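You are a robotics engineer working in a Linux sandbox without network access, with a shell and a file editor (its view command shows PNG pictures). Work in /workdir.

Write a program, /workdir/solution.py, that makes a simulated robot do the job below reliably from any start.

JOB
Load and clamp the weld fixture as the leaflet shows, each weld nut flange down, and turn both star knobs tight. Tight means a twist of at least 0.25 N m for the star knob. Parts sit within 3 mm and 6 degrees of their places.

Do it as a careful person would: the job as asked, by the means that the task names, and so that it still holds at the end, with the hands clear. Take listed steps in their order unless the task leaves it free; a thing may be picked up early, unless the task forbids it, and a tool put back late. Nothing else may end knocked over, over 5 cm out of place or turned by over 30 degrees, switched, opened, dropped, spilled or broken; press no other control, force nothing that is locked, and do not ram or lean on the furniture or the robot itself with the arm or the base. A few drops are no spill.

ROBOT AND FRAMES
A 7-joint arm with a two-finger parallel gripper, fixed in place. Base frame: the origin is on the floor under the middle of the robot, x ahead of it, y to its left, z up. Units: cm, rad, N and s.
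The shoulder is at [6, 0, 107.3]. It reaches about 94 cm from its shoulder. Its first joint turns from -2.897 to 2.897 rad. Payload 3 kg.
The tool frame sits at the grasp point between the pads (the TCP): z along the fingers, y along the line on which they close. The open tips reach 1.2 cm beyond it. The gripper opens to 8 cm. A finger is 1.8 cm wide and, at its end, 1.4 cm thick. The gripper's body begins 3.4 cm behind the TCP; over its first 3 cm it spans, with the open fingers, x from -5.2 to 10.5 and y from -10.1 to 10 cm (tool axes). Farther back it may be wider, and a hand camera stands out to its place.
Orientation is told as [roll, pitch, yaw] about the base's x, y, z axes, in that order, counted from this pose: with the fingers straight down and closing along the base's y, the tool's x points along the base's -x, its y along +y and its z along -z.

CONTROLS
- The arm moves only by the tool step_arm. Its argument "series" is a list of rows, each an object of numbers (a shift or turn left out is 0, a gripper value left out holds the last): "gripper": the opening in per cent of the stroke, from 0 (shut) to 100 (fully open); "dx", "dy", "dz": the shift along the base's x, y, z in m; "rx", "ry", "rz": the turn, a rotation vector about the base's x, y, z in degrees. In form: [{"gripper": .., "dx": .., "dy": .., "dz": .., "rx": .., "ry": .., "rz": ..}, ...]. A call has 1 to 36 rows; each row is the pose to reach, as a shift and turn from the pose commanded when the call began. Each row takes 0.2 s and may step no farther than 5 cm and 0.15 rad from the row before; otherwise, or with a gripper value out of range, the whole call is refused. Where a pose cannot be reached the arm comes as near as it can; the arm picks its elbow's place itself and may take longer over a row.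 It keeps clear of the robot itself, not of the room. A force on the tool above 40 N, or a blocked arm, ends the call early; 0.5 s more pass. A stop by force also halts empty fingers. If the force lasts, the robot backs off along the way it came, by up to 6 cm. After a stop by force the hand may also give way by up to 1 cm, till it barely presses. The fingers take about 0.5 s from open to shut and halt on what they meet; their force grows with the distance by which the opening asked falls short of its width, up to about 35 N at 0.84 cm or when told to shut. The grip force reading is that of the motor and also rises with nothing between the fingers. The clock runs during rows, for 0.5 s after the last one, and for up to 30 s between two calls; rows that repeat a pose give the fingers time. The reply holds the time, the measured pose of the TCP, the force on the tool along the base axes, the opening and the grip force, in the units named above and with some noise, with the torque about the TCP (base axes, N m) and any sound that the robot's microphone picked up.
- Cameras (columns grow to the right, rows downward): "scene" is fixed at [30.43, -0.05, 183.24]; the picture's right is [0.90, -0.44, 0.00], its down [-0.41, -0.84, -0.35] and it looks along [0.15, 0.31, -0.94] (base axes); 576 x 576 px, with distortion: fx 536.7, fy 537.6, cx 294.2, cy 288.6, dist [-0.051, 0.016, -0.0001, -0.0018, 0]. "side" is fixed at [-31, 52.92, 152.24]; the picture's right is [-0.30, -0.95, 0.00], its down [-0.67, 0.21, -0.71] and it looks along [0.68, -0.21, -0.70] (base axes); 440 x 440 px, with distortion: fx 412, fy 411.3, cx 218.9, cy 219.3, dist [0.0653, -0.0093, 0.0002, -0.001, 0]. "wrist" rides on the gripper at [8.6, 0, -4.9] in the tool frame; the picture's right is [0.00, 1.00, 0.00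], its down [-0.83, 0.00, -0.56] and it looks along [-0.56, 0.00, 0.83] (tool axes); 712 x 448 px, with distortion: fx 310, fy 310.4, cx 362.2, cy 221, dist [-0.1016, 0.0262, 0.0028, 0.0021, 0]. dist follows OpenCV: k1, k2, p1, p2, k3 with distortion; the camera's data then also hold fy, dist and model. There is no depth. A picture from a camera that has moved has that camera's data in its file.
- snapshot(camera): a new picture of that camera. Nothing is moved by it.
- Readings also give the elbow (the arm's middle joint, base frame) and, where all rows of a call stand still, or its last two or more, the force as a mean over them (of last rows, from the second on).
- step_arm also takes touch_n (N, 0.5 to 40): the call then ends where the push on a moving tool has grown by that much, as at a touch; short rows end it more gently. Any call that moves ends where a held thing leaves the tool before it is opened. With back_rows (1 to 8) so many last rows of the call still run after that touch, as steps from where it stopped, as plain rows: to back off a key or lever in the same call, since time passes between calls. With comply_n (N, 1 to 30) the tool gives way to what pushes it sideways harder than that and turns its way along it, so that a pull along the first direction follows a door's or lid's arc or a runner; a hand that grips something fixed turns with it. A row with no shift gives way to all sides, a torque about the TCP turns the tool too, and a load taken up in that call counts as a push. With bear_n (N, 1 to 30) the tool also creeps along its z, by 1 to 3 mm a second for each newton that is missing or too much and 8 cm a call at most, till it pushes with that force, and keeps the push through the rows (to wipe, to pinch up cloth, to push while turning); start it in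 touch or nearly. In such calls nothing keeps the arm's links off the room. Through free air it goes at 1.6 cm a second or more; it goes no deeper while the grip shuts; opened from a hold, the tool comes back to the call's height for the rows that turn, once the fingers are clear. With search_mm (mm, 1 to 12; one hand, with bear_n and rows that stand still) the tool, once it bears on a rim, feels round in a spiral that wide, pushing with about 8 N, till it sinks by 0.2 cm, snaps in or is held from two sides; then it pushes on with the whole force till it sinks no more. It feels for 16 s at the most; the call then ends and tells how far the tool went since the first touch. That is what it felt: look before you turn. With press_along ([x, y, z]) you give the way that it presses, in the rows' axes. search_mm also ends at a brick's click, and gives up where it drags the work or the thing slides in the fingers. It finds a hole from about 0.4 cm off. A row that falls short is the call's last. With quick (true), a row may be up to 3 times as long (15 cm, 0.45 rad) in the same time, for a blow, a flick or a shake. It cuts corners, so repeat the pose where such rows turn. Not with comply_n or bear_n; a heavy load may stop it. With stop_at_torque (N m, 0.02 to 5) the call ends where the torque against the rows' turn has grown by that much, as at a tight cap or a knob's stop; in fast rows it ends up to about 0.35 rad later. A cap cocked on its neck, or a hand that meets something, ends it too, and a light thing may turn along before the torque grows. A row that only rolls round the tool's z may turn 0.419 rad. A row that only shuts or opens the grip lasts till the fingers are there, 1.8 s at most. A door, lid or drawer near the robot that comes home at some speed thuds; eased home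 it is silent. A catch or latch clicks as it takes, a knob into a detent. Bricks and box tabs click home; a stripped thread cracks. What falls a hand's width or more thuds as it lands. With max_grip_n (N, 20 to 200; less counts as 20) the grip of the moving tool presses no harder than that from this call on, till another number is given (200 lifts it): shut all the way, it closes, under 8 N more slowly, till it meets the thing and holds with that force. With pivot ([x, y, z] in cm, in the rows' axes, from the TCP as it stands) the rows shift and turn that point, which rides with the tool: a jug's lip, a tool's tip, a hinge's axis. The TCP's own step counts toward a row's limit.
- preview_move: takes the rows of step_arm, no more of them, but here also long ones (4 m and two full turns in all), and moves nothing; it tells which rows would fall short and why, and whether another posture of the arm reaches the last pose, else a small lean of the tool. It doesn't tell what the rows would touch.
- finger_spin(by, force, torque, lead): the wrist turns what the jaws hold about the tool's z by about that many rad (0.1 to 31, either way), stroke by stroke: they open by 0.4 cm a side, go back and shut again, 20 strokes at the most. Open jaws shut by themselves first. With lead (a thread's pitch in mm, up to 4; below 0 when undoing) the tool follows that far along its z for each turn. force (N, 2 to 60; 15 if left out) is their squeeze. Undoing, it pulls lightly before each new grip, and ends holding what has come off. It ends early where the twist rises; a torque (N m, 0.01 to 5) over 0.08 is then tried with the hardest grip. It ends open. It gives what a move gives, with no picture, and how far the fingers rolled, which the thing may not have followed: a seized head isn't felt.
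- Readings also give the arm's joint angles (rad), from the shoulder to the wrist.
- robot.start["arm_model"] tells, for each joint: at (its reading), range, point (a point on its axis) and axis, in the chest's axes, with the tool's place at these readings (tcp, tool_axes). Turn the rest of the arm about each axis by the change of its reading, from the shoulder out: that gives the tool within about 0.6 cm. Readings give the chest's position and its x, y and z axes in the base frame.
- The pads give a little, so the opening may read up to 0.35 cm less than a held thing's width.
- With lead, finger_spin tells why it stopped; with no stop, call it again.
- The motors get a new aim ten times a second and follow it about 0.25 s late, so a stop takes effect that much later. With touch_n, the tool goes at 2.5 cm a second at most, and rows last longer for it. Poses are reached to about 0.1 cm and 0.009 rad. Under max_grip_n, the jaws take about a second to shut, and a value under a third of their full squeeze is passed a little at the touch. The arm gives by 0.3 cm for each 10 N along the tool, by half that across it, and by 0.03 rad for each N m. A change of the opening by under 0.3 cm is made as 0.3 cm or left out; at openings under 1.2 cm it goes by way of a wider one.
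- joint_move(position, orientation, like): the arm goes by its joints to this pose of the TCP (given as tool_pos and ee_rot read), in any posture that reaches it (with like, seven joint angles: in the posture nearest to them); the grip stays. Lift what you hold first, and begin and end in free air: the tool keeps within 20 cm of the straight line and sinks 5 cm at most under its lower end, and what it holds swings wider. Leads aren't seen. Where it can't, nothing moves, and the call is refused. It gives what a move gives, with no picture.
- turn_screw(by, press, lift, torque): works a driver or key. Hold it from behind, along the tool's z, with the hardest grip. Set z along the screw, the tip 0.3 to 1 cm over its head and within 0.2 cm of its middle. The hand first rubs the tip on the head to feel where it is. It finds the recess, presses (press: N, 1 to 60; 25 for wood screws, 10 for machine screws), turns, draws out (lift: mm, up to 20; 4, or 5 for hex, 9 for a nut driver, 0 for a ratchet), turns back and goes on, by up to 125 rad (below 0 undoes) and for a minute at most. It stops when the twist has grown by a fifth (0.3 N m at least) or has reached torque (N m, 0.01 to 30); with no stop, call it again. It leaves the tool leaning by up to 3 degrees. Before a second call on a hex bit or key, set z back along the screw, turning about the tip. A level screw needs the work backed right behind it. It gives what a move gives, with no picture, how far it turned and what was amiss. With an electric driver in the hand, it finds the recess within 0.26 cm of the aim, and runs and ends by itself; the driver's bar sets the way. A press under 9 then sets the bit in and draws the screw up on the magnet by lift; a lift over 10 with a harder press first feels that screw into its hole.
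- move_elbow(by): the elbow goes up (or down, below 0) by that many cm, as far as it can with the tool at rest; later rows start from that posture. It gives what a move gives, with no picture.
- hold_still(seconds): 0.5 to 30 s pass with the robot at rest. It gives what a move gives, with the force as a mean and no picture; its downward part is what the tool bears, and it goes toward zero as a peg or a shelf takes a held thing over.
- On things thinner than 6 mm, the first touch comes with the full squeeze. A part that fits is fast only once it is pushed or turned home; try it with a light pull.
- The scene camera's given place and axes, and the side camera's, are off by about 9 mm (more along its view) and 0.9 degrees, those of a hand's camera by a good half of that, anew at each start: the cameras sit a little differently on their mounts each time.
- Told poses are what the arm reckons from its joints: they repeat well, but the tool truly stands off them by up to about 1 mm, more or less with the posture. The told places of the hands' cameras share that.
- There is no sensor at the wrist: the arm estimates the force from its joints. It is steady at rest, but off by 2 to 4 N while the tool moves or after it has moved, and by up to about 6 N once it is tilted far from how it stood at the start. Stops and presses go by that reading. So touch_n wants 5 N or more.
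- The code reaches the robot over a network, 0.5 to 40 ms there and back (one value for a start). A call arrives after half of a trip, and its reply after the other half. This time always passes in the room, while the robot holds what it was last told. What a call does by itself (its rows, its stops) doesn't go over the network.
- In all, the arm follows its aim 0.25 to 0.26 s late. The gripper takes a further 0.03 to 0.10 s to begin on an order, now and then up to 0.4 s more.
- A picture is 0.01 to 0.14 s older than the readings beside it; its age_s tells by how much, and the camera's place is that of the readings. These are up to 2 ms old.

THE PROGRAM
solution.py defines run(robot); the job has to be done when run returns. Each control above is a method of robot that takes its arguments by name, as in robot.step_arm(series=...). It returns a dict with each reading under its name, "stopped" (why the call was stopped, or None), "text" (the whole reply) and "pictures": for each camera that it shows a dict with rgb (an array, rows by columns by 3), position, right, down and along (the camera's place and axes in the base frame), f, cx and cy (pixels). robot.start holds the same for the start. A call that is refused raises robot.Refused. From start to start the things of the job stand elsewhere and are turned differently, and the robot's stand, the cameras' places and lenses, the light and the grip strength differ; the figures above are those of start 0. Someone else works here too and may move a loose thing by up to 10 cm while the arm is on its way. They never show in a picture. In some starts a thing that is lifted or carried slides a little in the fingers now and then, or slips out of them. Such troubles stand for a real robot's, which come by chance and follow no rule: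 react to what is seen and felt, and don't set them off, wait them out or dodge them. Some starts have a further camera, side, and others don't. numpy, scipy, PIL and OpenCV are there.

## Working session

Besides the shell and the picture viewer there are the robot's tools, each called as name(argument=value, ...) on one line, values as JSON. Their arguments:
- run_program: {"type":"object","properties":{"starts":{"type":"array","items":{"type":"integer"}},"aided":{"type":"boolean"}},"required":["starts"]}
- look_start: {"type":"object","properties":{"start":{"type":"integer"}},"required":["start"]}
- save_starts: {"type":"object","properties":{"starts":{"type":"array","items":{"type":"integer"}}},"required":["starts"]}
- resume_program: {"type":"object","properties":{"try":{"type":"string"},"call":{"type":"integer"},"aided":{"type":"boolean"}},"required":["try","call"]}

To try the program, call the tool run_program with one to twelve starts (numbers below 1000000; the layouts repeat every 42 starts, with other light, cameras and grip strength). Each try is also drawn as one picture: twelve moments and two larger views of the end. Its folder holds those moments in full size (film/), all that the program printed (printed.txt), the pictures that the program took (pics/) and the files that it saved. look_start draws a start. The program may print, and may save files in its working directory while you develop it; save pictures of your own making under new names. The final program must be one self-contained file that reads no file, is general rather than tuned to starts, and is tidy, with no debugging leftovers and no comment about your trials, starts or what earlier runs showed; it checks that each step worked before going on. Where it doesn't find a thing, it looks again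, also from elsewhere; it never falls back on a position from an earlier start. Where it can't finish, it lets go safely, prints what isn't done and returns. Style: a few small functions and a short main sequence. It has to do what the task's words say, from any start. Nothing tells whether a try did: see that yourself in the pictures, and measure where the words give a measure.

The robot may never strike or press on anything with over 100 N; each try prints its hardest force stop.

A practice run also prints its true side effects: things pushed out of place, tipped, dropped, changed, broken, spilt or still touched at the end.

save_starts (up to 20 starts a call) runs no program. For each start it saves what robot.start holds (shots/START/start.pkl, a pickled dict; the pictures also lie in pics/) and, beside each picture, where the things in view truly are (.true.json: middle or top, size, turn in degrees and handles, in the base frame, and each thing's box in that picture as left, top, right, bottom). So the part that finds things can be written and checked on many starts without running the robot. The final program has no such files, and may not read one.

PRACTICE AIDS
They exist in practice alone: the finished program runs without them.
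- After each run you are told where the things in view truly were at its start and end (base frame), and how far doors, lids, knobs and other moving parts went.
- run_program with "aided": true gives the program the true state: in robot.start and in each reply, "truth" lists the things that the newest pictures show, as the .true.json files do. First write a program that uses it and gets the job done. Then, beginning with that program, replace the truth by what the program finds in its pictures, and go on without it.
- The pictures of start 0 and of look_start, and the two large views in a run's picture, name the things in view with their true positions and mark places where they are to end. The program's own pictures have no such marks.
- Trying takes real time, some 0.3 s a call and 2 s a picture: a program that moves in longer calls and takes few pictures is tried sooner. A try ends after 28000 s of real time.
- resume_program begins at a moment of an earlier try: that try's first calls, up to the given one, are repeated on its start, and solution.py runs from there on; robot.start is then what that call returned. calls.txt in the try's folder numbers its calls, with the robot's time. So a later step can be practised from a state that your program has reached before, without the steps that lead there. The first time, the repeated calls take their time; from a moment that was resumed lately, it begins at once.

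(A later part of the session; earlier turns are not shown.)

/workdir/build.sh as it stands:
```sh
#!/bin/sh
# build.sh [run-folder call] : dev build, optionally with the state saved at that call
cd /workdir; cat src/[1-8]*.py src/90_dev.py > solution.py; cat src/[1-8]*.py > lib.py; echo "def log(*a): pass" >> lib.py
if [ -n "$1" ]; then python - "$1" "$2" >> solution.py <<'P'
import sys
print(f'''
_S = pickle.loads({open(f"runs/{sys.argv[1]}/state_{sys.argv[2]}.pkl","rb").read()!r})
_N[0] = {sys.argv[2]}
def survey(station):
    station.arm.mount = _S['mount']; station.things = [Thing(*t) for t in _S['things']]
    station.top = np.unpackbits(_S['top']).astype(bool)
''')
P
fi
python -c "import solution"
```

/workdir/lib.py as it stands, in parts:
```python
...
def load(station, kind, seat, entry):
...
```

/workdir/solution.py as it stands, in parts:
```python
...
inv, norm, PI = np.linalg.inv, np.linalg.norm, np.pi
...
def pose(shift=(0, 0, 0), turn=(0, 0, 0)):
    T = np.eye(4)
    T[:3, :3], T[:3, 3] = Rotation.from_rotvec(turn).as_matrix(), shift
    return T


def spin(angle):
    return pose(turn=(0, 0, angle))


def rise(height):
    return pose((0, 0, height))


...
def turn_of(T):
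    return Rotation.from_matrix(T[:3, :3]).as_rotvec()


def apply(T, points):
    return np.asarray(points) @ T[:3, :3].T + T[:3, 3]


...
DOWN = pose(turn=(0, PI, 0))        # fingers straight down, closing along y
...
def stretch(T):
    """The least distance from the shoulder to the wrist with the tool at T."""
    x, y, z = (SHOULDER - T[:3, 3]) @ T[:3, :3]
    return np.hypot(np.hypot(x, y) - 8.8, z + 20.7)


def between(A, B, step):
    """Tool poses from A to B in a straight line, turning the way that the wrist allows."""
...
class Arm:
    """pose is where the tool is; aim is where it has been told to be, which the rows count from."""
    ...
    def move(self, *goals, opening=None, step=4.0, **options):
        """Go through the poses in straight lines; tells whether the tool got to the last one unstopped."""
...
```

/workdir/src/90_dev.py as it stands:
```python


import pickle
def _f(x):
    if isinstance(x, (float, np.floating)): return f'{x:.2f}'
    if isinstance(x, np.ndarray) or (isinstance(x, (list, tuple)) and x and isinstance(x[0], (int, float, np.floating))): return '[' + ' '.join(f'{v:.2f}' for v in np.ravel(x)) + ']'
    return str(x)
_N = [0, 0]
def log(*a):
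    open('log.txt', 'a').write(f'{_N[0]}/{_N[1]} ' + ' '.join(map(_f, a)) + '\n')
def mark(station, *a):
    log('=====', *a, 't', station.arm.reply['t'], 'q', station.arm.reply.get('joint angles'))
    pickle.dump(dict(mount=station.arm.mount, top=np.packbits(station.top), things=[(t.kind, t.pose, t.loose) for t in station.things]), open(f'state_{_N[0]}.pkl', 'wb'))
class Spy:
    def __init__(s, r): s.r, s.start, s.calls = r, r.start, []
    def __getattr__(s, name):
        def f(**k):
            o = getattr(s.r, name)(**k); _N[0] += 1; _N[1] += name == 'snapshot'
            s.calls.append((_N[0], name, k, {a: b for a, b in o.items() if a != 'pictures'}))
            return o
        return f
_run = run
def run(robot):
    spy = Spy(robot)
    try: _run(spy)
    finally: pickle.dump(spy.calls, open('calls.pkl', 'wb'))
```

```bash
cd /workdir && ./build.sh && cat src/[1-8]*.py > solution.py && cat >> solution.py <<'P'
def log(*a): pass
def run(robot):
    import pickle
    arm=Arm(robot); out=[]
    for r in (40,50,60,70):
        arm.move(pose((6+r,0,112),(0,0,0.8))@DOWN)
        for lean in (-0.45,0.5,0.8,1.1):
            for yaw in np.arange(-1.8,3.5,0.48):
                T=pose((6+r,0,77))@spin(yaw)@pose(turn=(0,-lean,0))@DOWN
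                path=between(arm.aim,rise(5)@T,4)+[T]; path=path[::-1][::len(path)//36+1][::-1]
                steps=[np.r_[(X-arm.aim)[:3,3]/100,np.degrees(turn_of(X@inv(arm.aim)))] for X in path]
                try: o=robot.preview_move(series=[dict(zip(("dx","dy","dz","rx","ry","rz"),s.tolist())) for s in steps]); o.pop('pictures',0)
                except robot.Refused as e: o=dict(text='REFUSED '+str(e))
                out.append((r,lean,yaw,stretch(T),apply(T,(10,0,0))[2]>T[2,3],o))
    pickle.dump(out,open('prev.pkl','wb'))
P
```

```text
(no output)
```

run_program(starts=[1])

```text
start 1: the program ran to its end; ended at 15 s after 200 calls; force stops 0; side effects: none; picture: runs/016_start1/film.png
truly, at the start (base frame, cm): backing block middle [55.9, 28.5, 76.0], turned 162.0 degrees; hinge pillar middle [50.5, 0.0, 74.9], turned -88.0 degrees; door stay bracket middle [52.4, -40.4, 75.9], turned 171.0 degrees; pilot pin middle [48.0, 32.3, 76.5], turned 69.0 degrees; hinge doubler middle [51.9, 21.5, 74.7], turned 179.0 degrees; angle cleat middle [46.0, -23.6, 75.2], turned 142.0 degrees; clamp strap middle [60.6, -28.0, 74.6], turned 180.0 degrees; pilot pin middle [75.7, 4.3, 76.5], turned 171.0 degrees; hinge doubler middle [67.2, 38.4, 74.7], turned -148.0 degrees; angle cleat middle [63.5, -46.1, 75.2], turned 174.0 degrees; clamp strap middle [70.3, -32.2, 74.6], turned 40.0 degrees; weld nut middle [52.1, 41.8, 74.5], turned 34.0 degrees; weld nut middle [68.5, 20.8, 74.5], turned 146.0 degrees; weld nut middle [57.7, 15.5, 74.5], turned 27.0 degrees; weld nut middle [64.2, 29.8, 74.5], turned -8.0 degrees; star knob middle [43.7, -2.8, 75.0], turned 0.0 degrees
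truly, at the end (base frame, cm): backing block middle [55.9, 28.5, 76.0], turned 162.0 degrees; hinge pillar middle [50.5, 0.0, 74.9], turned -88.0 degrees; door stay bracket middle [52.4, -40.4, 75.9], turned 171.0 degrees; pilot pin middle [48.0, 32.3, 76.5], turned 69.0 degrees; hinge doubler middle [51.9, 21.5, 74.7], turned 179.0 degrees; angle cleat middle [46.0, -23.6, 75.2], turned 142.0 degrees; clamp strap middle [60.6, -28.0, 74.6], turned 180.0 degrees; pilot pin middle [75.7, 4.3, 76.5], turned 171.0 degrees; hinge doubler middle [67.2, 38.4, 74.7], turned -148.0 degrees; angle cleat middle [63.5, -46.1, 75.2], turned 174.0 degrees; clamp strap middle [70.3, -32.2, 74.6], turned 40.0 degrees; weld nut middle [52.1, 41.8, 74.5], turned 34.0 degrees; weld nut middle [68.5, 20.8, 74.5], turned 146.0 degrees; weld nut middle [57.7, 15.5, 74.5], turned 27.0 degrees; weld nut middle [64.2, 29.8, 74.5], turned -8.0 degrees; star knob middle [43.7, -2.8, 75.0], turned 0.0 degrees
```

```bash
cd /workdir && python - <<'P'
import pickle,collections,re
o=pickle.load(open('runs/016_start1/prev.pkl','rb'))
C=collections.Counter(re.sub(r'-?[\d.]+','N',x[5]['text'])[:150] for x in o)
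for k,v in C.most_common(4): print(v,repr(k))
print(o[0][5].keys(), o[0][4], o[20][4])
ok=lambda x:'short' not in x[5]['text'] and 'REF' not in x[5]['text']
print('yaw', [round(x[2],1) for x in o[:12]])
for i in range(0,len(o),12): print(o[i][0],o[i][1],' '.join(('ok ' if ok(x) else 'XX ') if x[3]<71.6 else ('f+ ' if ok(x) else 'far') for x in o[i:i+12]))
P
```

```text
175 'every row is in reach'
3 'would fall short: row N (row N: joint N, N at its end (N is at the shoulder); short by N cm and N rad; another posture of the arm reaches the last pos'
3 'would fall short: row N, N, N, N, N, N, N, N, N (row N: the arm is stretched; short by N cm and N rad; no clear posture reaches the last pose from her'
2 'would fall short: row N, N (row N: joint N at its end (N is at the shoulder); short by N cm and N rad; no clear posture reaches the last pose from her'
dict_keys(['stopped', 'text', 'every row is in reach']) True False
yaw [np.float64(-1.8), np.float64(-1.3), np.float64(-0.8), np.float64(-0.4), np.float64(0.1), np.float64(0.6), np.float64(1.1), np.float64(1.6), np.float64(2.0), np.float64(2.5), np.float64(3.0), np.float64(3.5)]
40 -0.45 ok  ok  ok  ok  ok  ok  ok  ok  ok  ok  ok  ok 
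40 0.5 ok  ok  ok  ok  ok  ok  ok  ok  ok  ok  ok  ok 
40 0.8 ok  ok  ok  ok  ok  ok  ok  ok  ok  ok  ok  ok 
40 1.1 ok  ok  ok  XX  XX  ok  ok  ok  ok  ok  ok  ok 
50 -0.45 ok  ok  ok  ok  ok  ok  ok  ok  ok  ok  ok  ok 
50 0.5 ok  ok  ok  ok  ok  ok  ok  ok  ok  ok  ok  ok 
50 0.8 ok  ok  ok  ok  ok  ok  ok  ok  ok  ok  ok  ok 
50 1.1 ok  ok  ok  XX  XX  ok  ok  ok  ok  ok  ok  ok 
60 -0.45 ok  ok  ok  ok  ok  ok  ok  ok  ok  ok  ok  ok 
60 0.5 ok  ok  ok  ok  ok  ok  ok  ok  ok  ok  ok  ok 
60 0.8 ok  ok  ok  ok  ok  ok  ok  ok  ok  ok  ok  ok 
60 1.1 ok  ok  ok  XX  XX  ok  ok  ok  ok  f+  far far
70 -0.45 ok  ok  ok  ok  ok  ok  ok  ok  ok  ok  ok  ok 
70 0.5 ok  ok  ok  ok  ok  ok  ok  ok  ok  ok  far f+ 
70 0.8 ok  ok  ok  ok  ok  ok  ok  ok  ok  far far far
70 1.1 ok  ok  ok  ok  XX  ok  ok  ok  far far far far
```

```bash
cd /workdir; ./build.sh; wc -l src/*.py; cat build.sh; cat src/10_geometry.py
```

```text
  223 src/10_geometry.py
  183 src/20_vision.py
  127 src/25_find.py
   84 src/30_arm.py
  186 src/35_plan.py
  342 src/40_job.py
   26 src/90_dev.py
 1171 total
#!/bin/sh
# build.sh [run-folder call] : dev build, optionally with the state saved at that call
cd /workdir; cat src/[1-8]*.py src/90_dev.py > solution.py; cat src/[1-8]*.py > lib.py; echo "def log(*a): pass" >> lib.py
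if [ -n "$1" ]; then python - "$1" "$2" >> solution.py <<'P'
import sys
print(f'''
_S = pickle.loads({open(f"runs/{sys.argv[1]}/state_{sys.argv[2]}.pkl","rb").read()!r})
_N[0] = {sys.argv[2]}
def survey(station):
    station.arm.mount = _S['mount']; station.things = [Thing(*t) for t in _S['things']]
    station.top = np.unpackbits(_S['top']).astype(bool)
''')
P
fi
python -c "import solution"
"""Load and clamp the weld fixture as its leaflet shows.

Every thing has a small solid model (cm). Colours tell roughly where it is, and the model's
edges are then fitted to the hand camera's picture. Poses are 4x4 matrices in the base frame.
"""
import itertools
from dataclasses import dataclass
from functools import cache, cached_property

import cv2
import numpy as np
from scipy.optimize import least_squares
from scipy.spatial import ConvexHull
from scipy.spatial.transform import Rotation

inv, norm, PI = np.linalg.inv, np.linalg.norm, np.pi
SIDES, UP = (-1, 1), np.array([0, 0, 1.0])
BENCH = 74.0                        # height of the bench top
SHOULDER = np.array([6, 0, 107.3])


# ---------------------------------------------------------------- geometry

def pose(shift=(0, 0, 0), turn=(0, 0, 0)):
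    T = np.eye(4)
    T[:3, :3], T[:3, 3] = Rotation.from_rotvec(turn).as_matrix(), shift
    return T


def spin(angle):
    return pose(turn=(0, 0, angle))


def rise(height):
    return pose((0, 0, height))


def tipping(a, b):
    """The shortest turn that takes the direction a to b."""
    axis = np.cross(a, b) + (1e-9, 0, 0)
    return pose(turn=axis / norm(axis) * np.arctan2(norm(axis), np.dot(a, b)))


def turn_of(T):
    return Rotation.from_matrix(T[:3, :3]).as_rotvec()


def apply(T, points):
    return np.asarray(points) @ T[:3, :3].T + T[:3, 3]


def apart(A, B, points):
    """How far the points go, at the most, between two poses."""
    return norm(apply(A, points) - apply(B, points), axis=1).max()


def box(xs, ys, zs):
    return np.array(list(itertools.product(xs, ys, zs)), float)


def bar(xs, profile):
    return np.array([(x, y, z) for x in xs for y, z in profile], float)


def lathe(x, y, *profile, n=20):
    """A round body about an upright axis, from (radius, height) pairs."""
    a = np.arange(n) * 2 * PI / n
    return np.vstack([np.c_[x + r * np.cos(a), y + r * np.sin(a), np.full(n, z)] for r, z in profile])


def edge_samples(a, b, normals):
    """Rows of point, direction, the two faces' normals and length, along the edge from a to b."""
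    length = norm(b - a)
    n = max(1, round(length / (0.25 if length < 10 else 0.5)))
    return [np.r_[a + (b - a) * (k + 0.5) / n, (b - a) / length, normals, length / n] for k in range(n)]


class Shape:
    """A union of convex solids, each given by its corners, with the rims of its holes."""

    def __init__(self, solids, rims=()):
        self.solids, self.planes, edges, skin = solids, [], [], []
        for points in solids:
            hull, grain = ConvexHull(points), np.clip(np.ptp(points, axis=0).max() / 30, 0.3, 1.5)
            self.planes.append(np.unique(hull.equations.round(4), axis=0))
            for i, corners in enumerate(hull.simplices):
                a, b, c = points[corners]
                n, m = int(norm(b - a) / grain) + 2, int(norm(c - a) / grain) + 2
                skin += [a + s * (b - a) + t * (c - a)
                         for s in np.linspace(0, 1, n) for t in np.linspace(0, 1, m) if s + t < 1.001]
                for k, j in enumerate(hull.neighbors[i]):
                    normals = hull.equations[[i, j], :3]
                    if i < j and normals[0] @ normals[1] < 0.9999:
                        edges += edge_samples(*points[np.delete(corners, k)], normals.ravel())
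        edges = np.array(edges)
        across = 0.02 * (edges[:, 6:9] - edges[:, 9:12])
        edges = list(edges[~(self.holds(edges[:, :3] + across) | self.holds(edges[:, :3] - across))])
        for rim in rims:
            for a, b in zip(rim, np.roll(rim, 1, axis=0)):
                edges += edge_samples(a, b, [0, 0, 1, 0, 0, -1])
        self.edges = np.array(edges)
        self.corners = np.vstack(solids)
        self.bounds = np.array([[self.corners.min(0), self.corners.max(0)]])
        self.middle = self.bounds[0].mean(0)
        self.radius = norm(self.corners - self.middle, axis=1).max()
        skin = np.vstack([self.edges[:, :3], skin])
        self.skin = skin[np.unique(np.round(skin / 0.25), axis=0, return_index=True)[1]]

    @cached_property
    def hull(self):
        """The outward normals of the convex hull's faces, and the faces' distances from the centre of mass."""
        mass = np.average([points.mean(0) for points in self.solids], 0, [ConvexHull(p).volume for p in self.solids])
        planes = np.unique(ConvexHull(self.corners - mass).equations.round(4), axis=0)
        return planes[:, :3], -planes[:, 3]

    def settled(self, up):
        """Which of its directions is up once the shape, let go with this one up, has come to rest."""
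        normals, distances = self.hull
        for _ in range(8):
            up = -normals[np.argmin(normals @ up / distances)]
        return up

    def holds(self, points):
        return np.any([(points @ p[:, :3].T + p[:, 3]).max(1) < -1e-3 for p in self.planes], axis=0)

    def hides(self, points, eye):
        hidden = np.zeros(len(points), bool)
        for p in self.planes:
            start = points @ p[:, :3].T + p[:, 3] + 0.02
            slope = (eye - points) @ p[:, :3].T + 1e-9
            t = -start / slope
            hidden |= np.where(slope < 0, t, 0).max(1).clip(0) < np.where(slope > 0, t, 1).min(1)
        return hidden

    def outline(self, eye):
        """The silhouette and the sharp edges, as seen from eye."""
        e = self.edges
        faces = [np.sum(e[:, k:k + 3] * (eye - e[:, :3]), axis=1) > 0 for k in (6, 9)]
        sharp = np.sum(e[:, 6:9] * e[:, 9:12], axis=1) < 0.6
        e = e[(faces[0] != faces[1]) | (faces[0] & sharp)]
        return e[~self.hides(e[:, :3], eye)]


# ---------------------------------------------------------------- the things
# The fixture's frame lies on the bench under the pocket: x along the rail, y toward the studs.

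def channel(length, height):
    return ([bar((-length, length), [(-2.08, 1.15), (2.08, 1.15), (1.96, height), (-1.96, height)])]
            + [box((-length, length), (s * 1.86, s * 2.08), (0, 1.15)) for s in SIDES])


def fixture_half(s):
    return [box((s * 2.07, s * 9.1), (-1.5, 1.5), (1.25, 3.9)),
            box((s * 9.1, s * 11.5), (-1.5, 1.5), (1.25, 3.5)),
            box((s * 11.5, s * 14.2), (-1.5, 1.5), (1.25, 3.9)),
            box((-2.03, 2.03), (s * 1.56, s * 1.9), (1.25, 1.88)),
            box((s * 3.8, s * 7.8), (-5.8, -3), (1.25, 2.4)),
            box((s * 11.4, s * 14.2), (5.8, 7.6), (1.25, 4.1)),
            lathe(s * 12.8, 4.2, (0.4, 1.25), (0.4, 6.25), (0.3, 6.45), n=12),
            *[box((s * x, s * (x + 0.3)), (5.8, 7.6), (4.1, 4.8)) for x in (11.4, 13.9)],
            *[lathe(s * x, 0, (0.41, 3.9), (0.41, 5.45), (0.2, 5.7), n=12) for x in (4.3, 7.3)],
            *[lathe(s * x, -4, (0.3, 2.4), (0.3, 3.45), (0.18, 3.65), n=12) for x in (4.9, 6.7)],
            *[lathe(s * x, y, (0.6, 1.25), (0.6, 1.85), n=12) for x, y in ((14.8, -6.4), (9.5, 7))]]


SHAPES = {
    "fixture": Shape([box((-16, 16), (-7.6, 8.4), (0, 1.25)), *fixture_half(-1), *fixture_half(1)],
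                     [lathe(s * 10.3, 0, (0.63, 3.5)) for s in SIDES]),
    "holder": Shape([box((-30.8, -21.4), (3.25, 7.65), (0, 0.6))]
                    + [lathe(x, 5.45, (1.1, 0.6), (1.1, 2)) for x in (-28.25, -23.95)]),
    "leaflet": Shape([bar((-21, 21), [(0, 0), (0, 0.4), (15.8, 27.8), (15.8, 0)])]),
    "pin": Shape([lathe(0, 0, (0.58, 0), (0.58, 1.73)), lathe(0, 0, (0.98, 1.73), (0.98, 2.12)),
                  lathe(0, 0, (0.58, 2.12), (0.58, 4.26), (0.2, 4.98))]),
    "block": Shape([box((-1.97, 1.97), (-1.48, 1.48), (0, 2.57)),
                    lathe(0, 0, (0.4, 2.57), (0.4, 3.78), (0.2, 4.02), n=12)]),
    "pillar": Shape([bar((-14.2, 14.2), [(-1.78, 1.72), (1.78, 1.72), (1.68, 1.88), (-1.68, 1.88)])]
                    + [box((-14.2, 14.2), (s * 1.58, s * 1.78), (0, 1.72)) for s in SIDES]
                    + [box((-14.2, 14.2), (s * 1.78, s * 2.8), (0, 0.2)) for s in SIDES],
                    [lathe(x, 0, (0.63 if abs(x) > 10 else 0.46, 1.88))
                     for x in (-10.3, -7.3, -4.3, 0, 4.3, 7.3, 10.3)]),
    "doubler": Shape(channel(3, 1.35), [lathe(s * 1.5, 0, (0.44, 1.35)) for s in SIDES]),
    "nut": Shape([lathe(0, 0, (1.09, 0), (1.09, 0.2)), lathe(0, 0, (0.99, 0.2), (0.99, 1), n=6)],
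                 [lathe(0, 0, (0.44, 1))]),
    "bracket": Shape(channel(1.7, 1.33) + [box((-1.39, 1.39), (1.88, 2.08), (1.33, 3.8))],
                     [lathe(0, 0, (0.44, 1.33))]),
    "cleat": Shape([box((-1.8, 1.8), (-1.6, 1.75), (0, 0.22)), box((-1.8, 1.8), (-1.6, -1.38), (0.22, 2.4))]
                   + [bar((s * 1.6, s * 1.8), [(-1.38, 0.22), (0.85, 0.22), (-1.38, 2.22)]) for s in SIDES],
                   [lathe(s * 0.9, 0, (0.36, 0.22)) for s in SIDES]),
    "strap": Shape([bar((-1, 1), [(-5.38, 0), (3, 0), (3, 1.2), (-3.55, 1.2), (-5.38, 0.5)])],
                   [lathe(0, 0, (0.47, 1.2))]),
    "knob": Shape([lathe(0, 0, (0.85, 0), (0.85, 0.98)), lathe(0, 0, (1.66, 0.98), (1.66, 1.89), (0.6, 2.1))]
                  + [apply(spin(k * PI / 3), np.vstack([lathe(s * 1.28, 0, (0.7, 0.98), (0.7, 1.91), n=12)
                                                        for s in SIDES])) for k in range(3)],
                  [lathe(0, 0, (0.42, 2.1))]),
}


@dataclass(eq=False)
class Thing:
    kind: str
    pose: np.ndarray
    loose: bool = True

    @property
    def shape(self):
        return SHAPES[self.kind]

    @property
    def middle(self):
        return apply(self.pose, self.shape.middle)

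    @property
    def solids(self):
        return [apply(self.pose, points) for points in self.shape.solids]


def hand_boxes(opening):
    """Lower and upper corners of boxes round the fingers, gripper, camera and wrist (tool frame)."""
    y = opening / 2
    fingers = [np.sort([(-w, s * y, z0), (w, s * (y + t), z1)], axis=0)
               for s in SIDES for w, t, z0, z1 in ((0.92, 1.42, -0.4, 1.2), (1.1, 2.7, -3.4, -0.4))]
    return np.array(fingers + [[(-3.2, -10.4, -12), (3.2, 10.4, -3.4)], [(3, -2.2, -11), (10.8, 2.2, -3.4)],
                               [(-5.4, -3, -10), (-3, 3, -3.4)], [(-7.5, -7.5, -30), (7.5, 7.5, -12)]])
```

```bash
cd /workdir; cat src/20_vision.py src/25_find.py
```

```text
# ---------------------------------------------------------------- pictures

LENS = np.array([[0, -0.8275, -0.5614, 8.6], [1, 0, 0, 0], [0, -0.5614, 0.8275, -4.9], [0, 0, 0, 1]])


class View:
    """A picture with its camera. mount is how the camera truly sits against its told pose."""

    def __init__(self, picture, mount=np.eye(4), opening=None):
        self.told = np.eye(4)
        self.told[:3] = np.transpose([picture[k] for k in ("right", "down", "along", "position")])
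        self.camera = self.told @ mount
        self.tool = self.told @ inv(LENS)
        self.focal = np.array([picture["f"], picture.get("fy", picture["f"])])
        self.centre = np.array([picture["cx"], picture["cy"]])
        self.dist = np.array(picture.get("dist", np.zeros(5)), float)
        self.rgb = picture["rgb"].astype(np.float32)
        self.tone = cv2.GaussianBlur(np.sqrt(self.rgb + 8), (0, 0), 0.6)
        self.free = np.pad(np.ones(np.subtract(self.rgb.shape[:2], 8), np.uint8), 4)
        for corners in [] if opening is None else hand_boxes(opening)[:4]:
            self.paint(self.free, [apply(self.tool, box(*corners.T))], 0)

    def project(self, points):
        p = apply(inv(self.camera), points)
        x, y = (p[:, :2] / p[:, 2:].clip(0.5)).clip(-1.8, 1.8).T
        k1, k2, p1, p2, k3 = self.dist
        r = x * x + y * y
        gain = 1 + r * (k1 + r * (k2 + r * k3))
        return np.c_[x * gain + 2 * p1 * x * y + p2 * (r + 2 * x * x),
                     y * gain + 2 * p2 * x * y + p1 * (r + 2 * y * y)] * self.focal + self.centre

    def on_level(self, pixels, z):
        """Where the pixels' rays meet the level z."""
        bent = (np.reshape(pixels, (-1, 1, 2)) - self.centre) / self.focal
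        rays = np.insert(cv2.undistortPoints(bent, np.eye(3), self.dist)[:, 0], 2, 1, axis=1)
        rays, eye = rays @ self.camera[:3, :3].T, self.camera[:3, 3]
        return eye + rays * (z - eye[2]) / rays[:, 2:].clip(None, -0.01)

    def paint(self, mask, solids, value=1):
        for points in solids:
            cv2.fillConvexPoly(mask, cv2.convexHull(self.project(points).round().astype(np.int32)), value)
        return mask

    def shows(self, points):
        return lookup(self.free, self.project(points)) > 0

    def edges(self, shape, T, others=()):
        """The shape's edges that the picture can show, in the base frame: points, directions, lengths."""
        eye = self.camera[:3, 3]
        e = shape.outline(apply(inv(T), eye))
        points = apply(T, e[:, :3])
        keep = self.shows(points)
        for other in others:
            back = inv(other.pose)
            keep[keep] = ~other.shape.hides(apply(back, points[keep]), apply(back, eye))
        return points[keep], e[keep, 3:6] @ T[:3, :3].T, e[keep, 12]

    @cached_property
    def colours(self):
        """Which pixels have each of the parts' colours, judged against the bench."""
        r, g, b = np.moveaxis(np.log(cv2.GaussianBlur(self.rgb, (0, 0), 1) + 6), 2, 0)
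        bench = (abs(r - g) < 0.2) & (b - g < -0.03) & (b - g > -0.4) & (g > 4) & (self.free > 0)
        red, blue, light = (c - np.median(c[bench]) if bench.any() else c for c in (r - g, b - g, g))
        return {"steel": (red > -0.48) & (red < 0.05) & ((blue - red > 0.14) | (light < -1) | (g > 5.52)),
                "brass": blue < -0.25, "copper": (red > 0.2) & (red < 0.62) & (blue > -0.42) & (blue < 0.05),
                "red": (red > 0.6) & (blue > -0.4), "bench": (abs(red) < 0.1) & (abs(blue) < 0.1)}

    @cached_property
    def edge_maps(self):
        """For eight directions, how well each pixel lies on an edge that faces that way."""
        gx, gy = (cv2.Sobel(self.tone, -1, *d, scale=1 / 8) for d in ((1, 0), (0, 1)))
        slopes = [norm(gx * np.cos(a) + gy * np.sin(a), axis=2) for a in np.arange(8, dtype=np.float32) * PI / 8]
        return [cv2.GaussianBlur((slopes[k] - slopes[k - 4]).clip(0, 0.8) * self.free, (0, 0), 1.3) for k in range(8)]

    def edge_offsets(self, pixels, normals, blur):
        """How far along each normal the nearest clear edge lies (px), and how clear it is (0 to 1)."""
        steps = np.arange(-int(6 * blur) - 4, int(6 * blur) + 5) / 2
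        at = (pixels[:, None] + steps[:, None] * normals[:, None]).astype(np.float32)
        line = cv2.remap(self.tone, at, None, cv2.INTER_CUBIC, borderMode=cv2.BORDER_REPLICATE)
        slope = norm(line[:, 2:] - line[:, :-2], axis=2)
        before, here, after, steps = slope[:, :-2], slope[:, 1:-1], slope[:, 2:], steps[2:-2]
        peaks = here * ((here > before) & (here >= after))
        best = np.arange(len(at)), np.argmax(peaks.clip(0, 2) * np.exp(-0.5 * (steps / blur) ** 2), axis=1)
        bend = (before + after - 2 * here)[best].clip(None, -1e-3)
        offsets = steps[best[1]] + ((before - after)[best] / bend / 4).clip(-0.3, 0.3)
        return offsets, (peaks[best] - 0.2).clip(0, 1)


def lookup(image, pixels):
    """The image's values at the pixels; 0 outside it."""
    u, v = np.moveaxis(np.round(pixels).astype(int), -1, 0)
    height, width = image.shape[:2]
    return image[v.clip(0, height - 1), u.clip(0, width - 1)] * ((u >= 0) & (u < width) & (v >= 0) & (v < height))


def normals_in(view, points, directions):
    """The edges' pixels, their normals, and the pixels per cm along them."""
    pixels = view.project(points)
    along = (view.project(points + 0.01 * directions) - pixels) * 100
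    scale = norm(along, axis=1) + 1e-6
    return pixels, along[:, ::-1] * [-1, 1] / scale[:, None], scale


def fit(views, shape, start, slack, others=(), axes=np.eye(4), blurs=(3, 3, 2, 1.5, 1, 1)):
    """Move a shape till its edges meet those in the pictures; gives the pose and the share of edges met.

    slack is how far it may be expected to shift (cm) and turn (rad), along the given axes.
    """
    frame = pose(apply(start, shape.middle), turn_of(axes))
    state, T, stiffness = np.zeros(6), start, 1 / np.square(slack)
    for blur in blurs:
        A, b, met, total = np.diag(stiffness), -stiffness * state, 0, 1
        for view in views:
            points, directions, lengths = view.edges(shape, T, others)
            if len(points) < 12:
                continue
            pixels, normals, scale = normals_in(view, points, directions)
            offsets, clear = view.edge_offsets(pixels, normals, blur)
            size = (lengths * scale).clip(0, 4) / 4
            weight = size * clear / (1 + (offsets / (0.6 * blur)) ** 2) / blur ** 2
            arms = points - apply(T, shape.middle)
            moves = [*frame[:3, :3].T, *[np.cross(axis, arms) for axis in frame[:3, :3].T]]
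            J = 1e3 * np.array([np.sum((view.project(points + 1e-3 * m) - pixels) * normals, axis=1) for m in moves])
            A, b = A + J * weight @ J.T, b + J * weight @ offsets
            met, total = met + np.sum(size * clear * np.exp(-0.5 * offsets ** 2)), total + size.sum()
        state = state + np.linalg.solve(A, b)
        T = frame @ pose(state[:3], state[3:]) @ inv(frame) @ start
    return T, met / total


def slide(view, shape, T, reach, others=()):
    """Shift a shape by up to reach (cm) over the bench, to where its edges match best; gives match and pose."""
    points, directions, lengths = view.edges(shape, T, others)
    if len(points) < 12:
        return 0.0, T
    pixels, normals, scale = normals_in(view, points, directions)
    bins = np.round(np.arctan2(normals[:, 1], normals[:, 0]) * 8 / PI).astype(int) % 8
    middle = points.mean(0)
    r = int(reach * view.focal[0] / norm(middle - view.camera[:3, 3])) + 1
    match = np.zeros((2 * r + 1, 2 * r + 1), np.float32)
    weights = lengths * scale / np.sum(lengths * scale)
    for (u, v), k, weight in zip(pixels, bins, weights):
        match += weight * cv2.getRectSubPix(view.edge_maps[k], match.shape, (u, v))
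    _, best, _, at = cv2.minMaxLoc(match)
    return best, pose(view.on_level(view.project([middle]) + at - r, middle[2])[0] - middle) @ T


def plate_poses(view):
    """The two ways in which the fixture could stand on the largest teal patch within reach."""
    r, g, b = np.moveaxis(np.log(cv2.GaussianBlur(view.rgb, (0, 0), 1) + 6), 2, 0)
    teal = ((r - g < -0.4) & (b - g > -0.08) & (b - g < 0.32) & (g > 3.5)).astype(np.uint8)
    teal = cv2.morphologyEx(teal, cv2.MORPH_OPEN, np.ones((3, 3)))
    labels = cv2.connectedComponents(cv2.dilate(teal, np.ones((9, 9))))[1][teal > 0]
    if len(labels) < 100:
        return []
    points = view.on_level(np.argwhere(teal)[:, ::-1], BENCH + 1.2)[:, :2]
    near = norm(points - SHOULDER[:2], axis=1) < 85
    if near.sum() < 100:
        return []
    middle, size, angle = cv2.minAreaRect(points[labels == np.bincount(labels[near]).argmax()].astype(np.float32))
    if not 10 < max(size) < 45:
        return []
    yaw = np.radians(angle + 90 * (size[1] > size[0]))
    return [pose((*middle, BENCH), (0, 0, yaw + k * PI)) @ pose((0, -0.4, 0)) for k in (0, 1)]


def calibrate(sightings):
    """The camera's mount and the fixture's pose that agree best with sightings: (view, pose before its camera)."""
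    marks = box((-14, -7, 0, 7, 14), (-6, 0, 7), (1, 4))
    shown = [(view, marks[view.shows(apply(view.camera @ seen, marks))], seen) for view, seen in sightings]

    def unpack(x):
        return pose(x[:3], x[3:6]), pose((*x[6:8], BENCH + x[8]), (0, 0, x[9]))

    def errors(x):
        mount, fixture = unpack(x)
        off = [apply(inv(view.told @ mount) @ fixture, points) - apply(seen, points) for view, points, seen in shown]
        return np.r_[np.vstack(off).ravel() / 0.25, x[:3] / 0.4, x[3:6] / 0.012, x[8] / 0.06]

    first = sightings[0][0].told @ sightings[0][1]
    return unpack(least_squares(errors, np.r_[np.zeros(6), first[:2, 3], 0, turn_of(first)[2]], loss="soft_l1").x)


# ---------------------------------------------------------------- finding things

KINDS = {"steel": ("pillar", "doubler", "cleat", "pin"), "brass": ("strap", "bracket", "nut"),
         "copper": ("block",), "red": ("knob",)}
COLOUR = {kind: colour for colour, kinds in KINDS.items() for kind in kinds}
PERIOD = dict(pillar=PI, doubler=PI, block=PI, nut=PI / 3, knob=PI / 3, pin=PI / 12,
              strap=2 * PI, bracket=2 * PI, cleat=2 * PI)       # turns that leave a part as it was
GRID = np.dstack(np.meshgrid(np.arange(-64, 64, 0.4), np.arange(-36, 36, 0.4), 0)).reshape(-1, 3)
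GRID_SIZE = (180, 320)


def covered(view, things, margin):
    mask = view.paint(np.zeros_like(view.free), [points for thing in things for points in thing.solids])
    return cv2.dilate(mask, np.ones((2 * margin + 1,) * 2)) > 0


def coloured(views, colour, points, known):
    """Which of the points have the colour in the pictures where no known thing accounts for it."""
    hits = seen = 0
    for view in views:
        rest = (view.free > 0) & ~covered(view, known, 3)
        pixels = view.project(points)
        hits, seen = hits + lookup(view.colours[colour] & rest, pixels), seen + lookup(rest, pixels)
    return (hits > 0.7 * seen) & (hits >= min(2, len(views)))


def bench_top(views, known):
    """Which cells of the grid round the fixture lie on the bench."""
    cells = coloured(views, "bench", apply(known[0].pose, GRID), known).reshape(GRID_SIZE).astype(np.uint8)
    cells = cv2.morphologyEx(cells, cv2.MORPH_OPEN, np.ones((5, 5)))
    labels = cv2.connectedComponents(cells)[1]
    hull = cv2.convexHull(np.argwhere(labels == np.bincount(labels[cells > 0]).argmax())[:, ::-1])
    return cv2.erode(cv2.fillConvexPoly(np.zeros_like(cells), hull, 1), np.ones((7, 7))).ravel() > 0


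def likeness(views, thing, others):
    """How well a thing's edges and colour match the pictures (0 to 1)."""
    scores = []
    for view in views:
        T, edges = fit([view], thing.shape, thing.pose, (0.1, 0.1, 0.05, 0.005, 0.005, 0.02), others, blurs=(2, 1, 1))
        here, colour = [Thing(thing.kind, T)], view.colours[COLOUR[thing.kind]]
        rest = (view.free > 0) & ~covered(view, others, 2)
        inside = colour[covered(view, here, 0) & rest]
        outside = colour[covered(view, here, 7) & ~covered(view, here, 3) & rest]
        fill, spill = (inside.sum() + 7) / (len(inside) + 10), outside.sum() / (len(outside) + 10)
        scores.append(edges * min(fill + 0.1, 1) * (1 - spill))
    return np.mean(scores)


@cache
def rests(kind):
    """The directions of a part that can be up while it lies on the bench; upright comes first."""
    shape, found = SHAPES[kind], [UP]
    turns = [spin(a)[:3, :3] for a in np.arange(0, 2 * PI - 0.01, PERIOD[kind])]
    for up in map(shape.settled, -shape.hull[0]):
        if np.max(np.array(turns) @ up @ np.transpose(found)) < 0.97:
            found.append(up)
    return found


def placings(kind, up, seed, yaw):
    """Poses of a part with one of its directions up and its middle over the seed, turned every way."""
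    shape = SHAPES[kind]
    for turn in np.arange(0, PERIOD[kind] if up[2] > 0.99 else 2 * PI, PI if kind == "pillar" else PI / 8):
        for shift in (-9, 0, 9) if kind == "pillar" else (0,):
            T = spin(yaw + turn) @ pose((shift, 0, 0)) @ tipping(up, UP) @ pose(-shape.middle)
            yield pose((*seed[:2], BENCH - apply(T, shape.corners)[:, 2].min())) @ T


def identify(views, kind, seed, yaw, others, tumbled):
    """The pose in which a part of this kind explains the pictures round the seed best, with its score."""
    shape, found = SHAPES[kind], []
    ups = rests(kind) + [(0.43, 0, 0.9)] if tumbled or kind == "pin" else [UP]
    slack = (1, 1, 0.4, 0.2, 0.2, 0.3) if len(ups) > 1 else (1, 1, 0.05, 0.005, 0.005, 0.3)
    for up in ups:
        starts = [slide(views[0], shape, T, 1.2 + shape.radius / 4, others) for T in placings(kind, up, seed, yaw)]
        for _, start in sorted(starts, key=lambda s: -s[0])[:5 if up is UP else 2]:
            thing = Thing(kind, fit(views, shape, start, slack, others, blurs=(3, 2, 1.5, 1))[0])
            found.append((likeness(views, thing, others) + 0.03 * thing.pose[2, 2], thing))
    return max(found, key=lambda f: f[0])


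def thickest(cells, untried, least):
    """Which cells make up the ridge of the thickest patch."""
    mask = cv2.morphologyEx(cells.reshape(GRID_SIZE).astype(np.uint8), cv2.MORPH_CLOSE, np.ones((5, 5)))
    depth = cv2.distanceTransform(mask * untried.reshape(GRID_SIZE), cv2.DIST_L2, 5)
    labels = cv2.connectedComponents((depth > max(0.7 * depth.max(), least)).astype(np.uint8))[1].ravel()
    return (labels == labels[depth.argmax()]) & (labels > 0)


def find_parts(views, known, wanted, area, tumbled=False):
    """Look for parts of the wanted kinds in the area's cells, among what the known things don't explain."""
    found, wanted = [], list(wanted)
    for colour, height in [*itertools.product(KINDS, [0.6]), ("steel", 1.8), *itertools.product(KINDS, [3.2])]:
        points, todo, untried = apply(known[0].pose @ rise(height), GRID), area.copy(), area.copy()
        for _ in range(16):
            kinds = [kind for kind in KINDS[colour] if kind in wanted]
            if not kinds:
                break
            todo[todo] = coloured(views, colour, points[todo], known + found)
            ridge = thickest(todo, untried, 1.2 if height < 3 else 0.5)
            if not ridge.any():
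                break
            seed = points[ridge].mean(0)
            untried &= ~ridge & (norm(points - seed, axis=1) > 1.2)
            along = np.linalg.svd(points[ridge] - seed, full_matrices=False)[2][0]
            around = seed + box((-2.5, 2.5), (-2.5, 2.5), (0, 2))
            near = sorted(views, key=lambda v: norm(v.camera[:3, 3] - seed) - 80 * v.shows(around).mean())[:3]
            near = [view for view in near if view.shows([seed])[0]] or near
            c = [identify(near, kind, seed, np.arctan2(along[1], along[0]), known + found, tumbled) for kind in kinds]
            score, thing = max(c, key=lambda f: f[0])
            if score > 0.45:
                found.append(thing)
                wanted.remove(thing.kind)
            log('seed', colour, apply(inv(known[0].pose), seed), thing.kind, score)
    return found


def find_leaflet(views, fixture):
    shape = SHAPES["leaflet"]
    starts = [slide(views[0], shape, fixture.pose @ pose((x, y, 0), (0, 0, yaw)), 3, [fixture])
              for x in range(-20, 21, 4) for y in range(8, 29, 4) for yaw in (-0.09, 0, 0.09)]
    fits = [fit(views, shape, T, (3, 3, 0.05, 0.002, 0.002, 0.1), [fixture], blurs=(6, 3, 2, 1.5))
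            for _, T in sorted(starts, key=lambda s: -s[0])[:8]]
    return Thing("leaflet", max(fits, key=lambda f: f[1])[0], loose=False)
```

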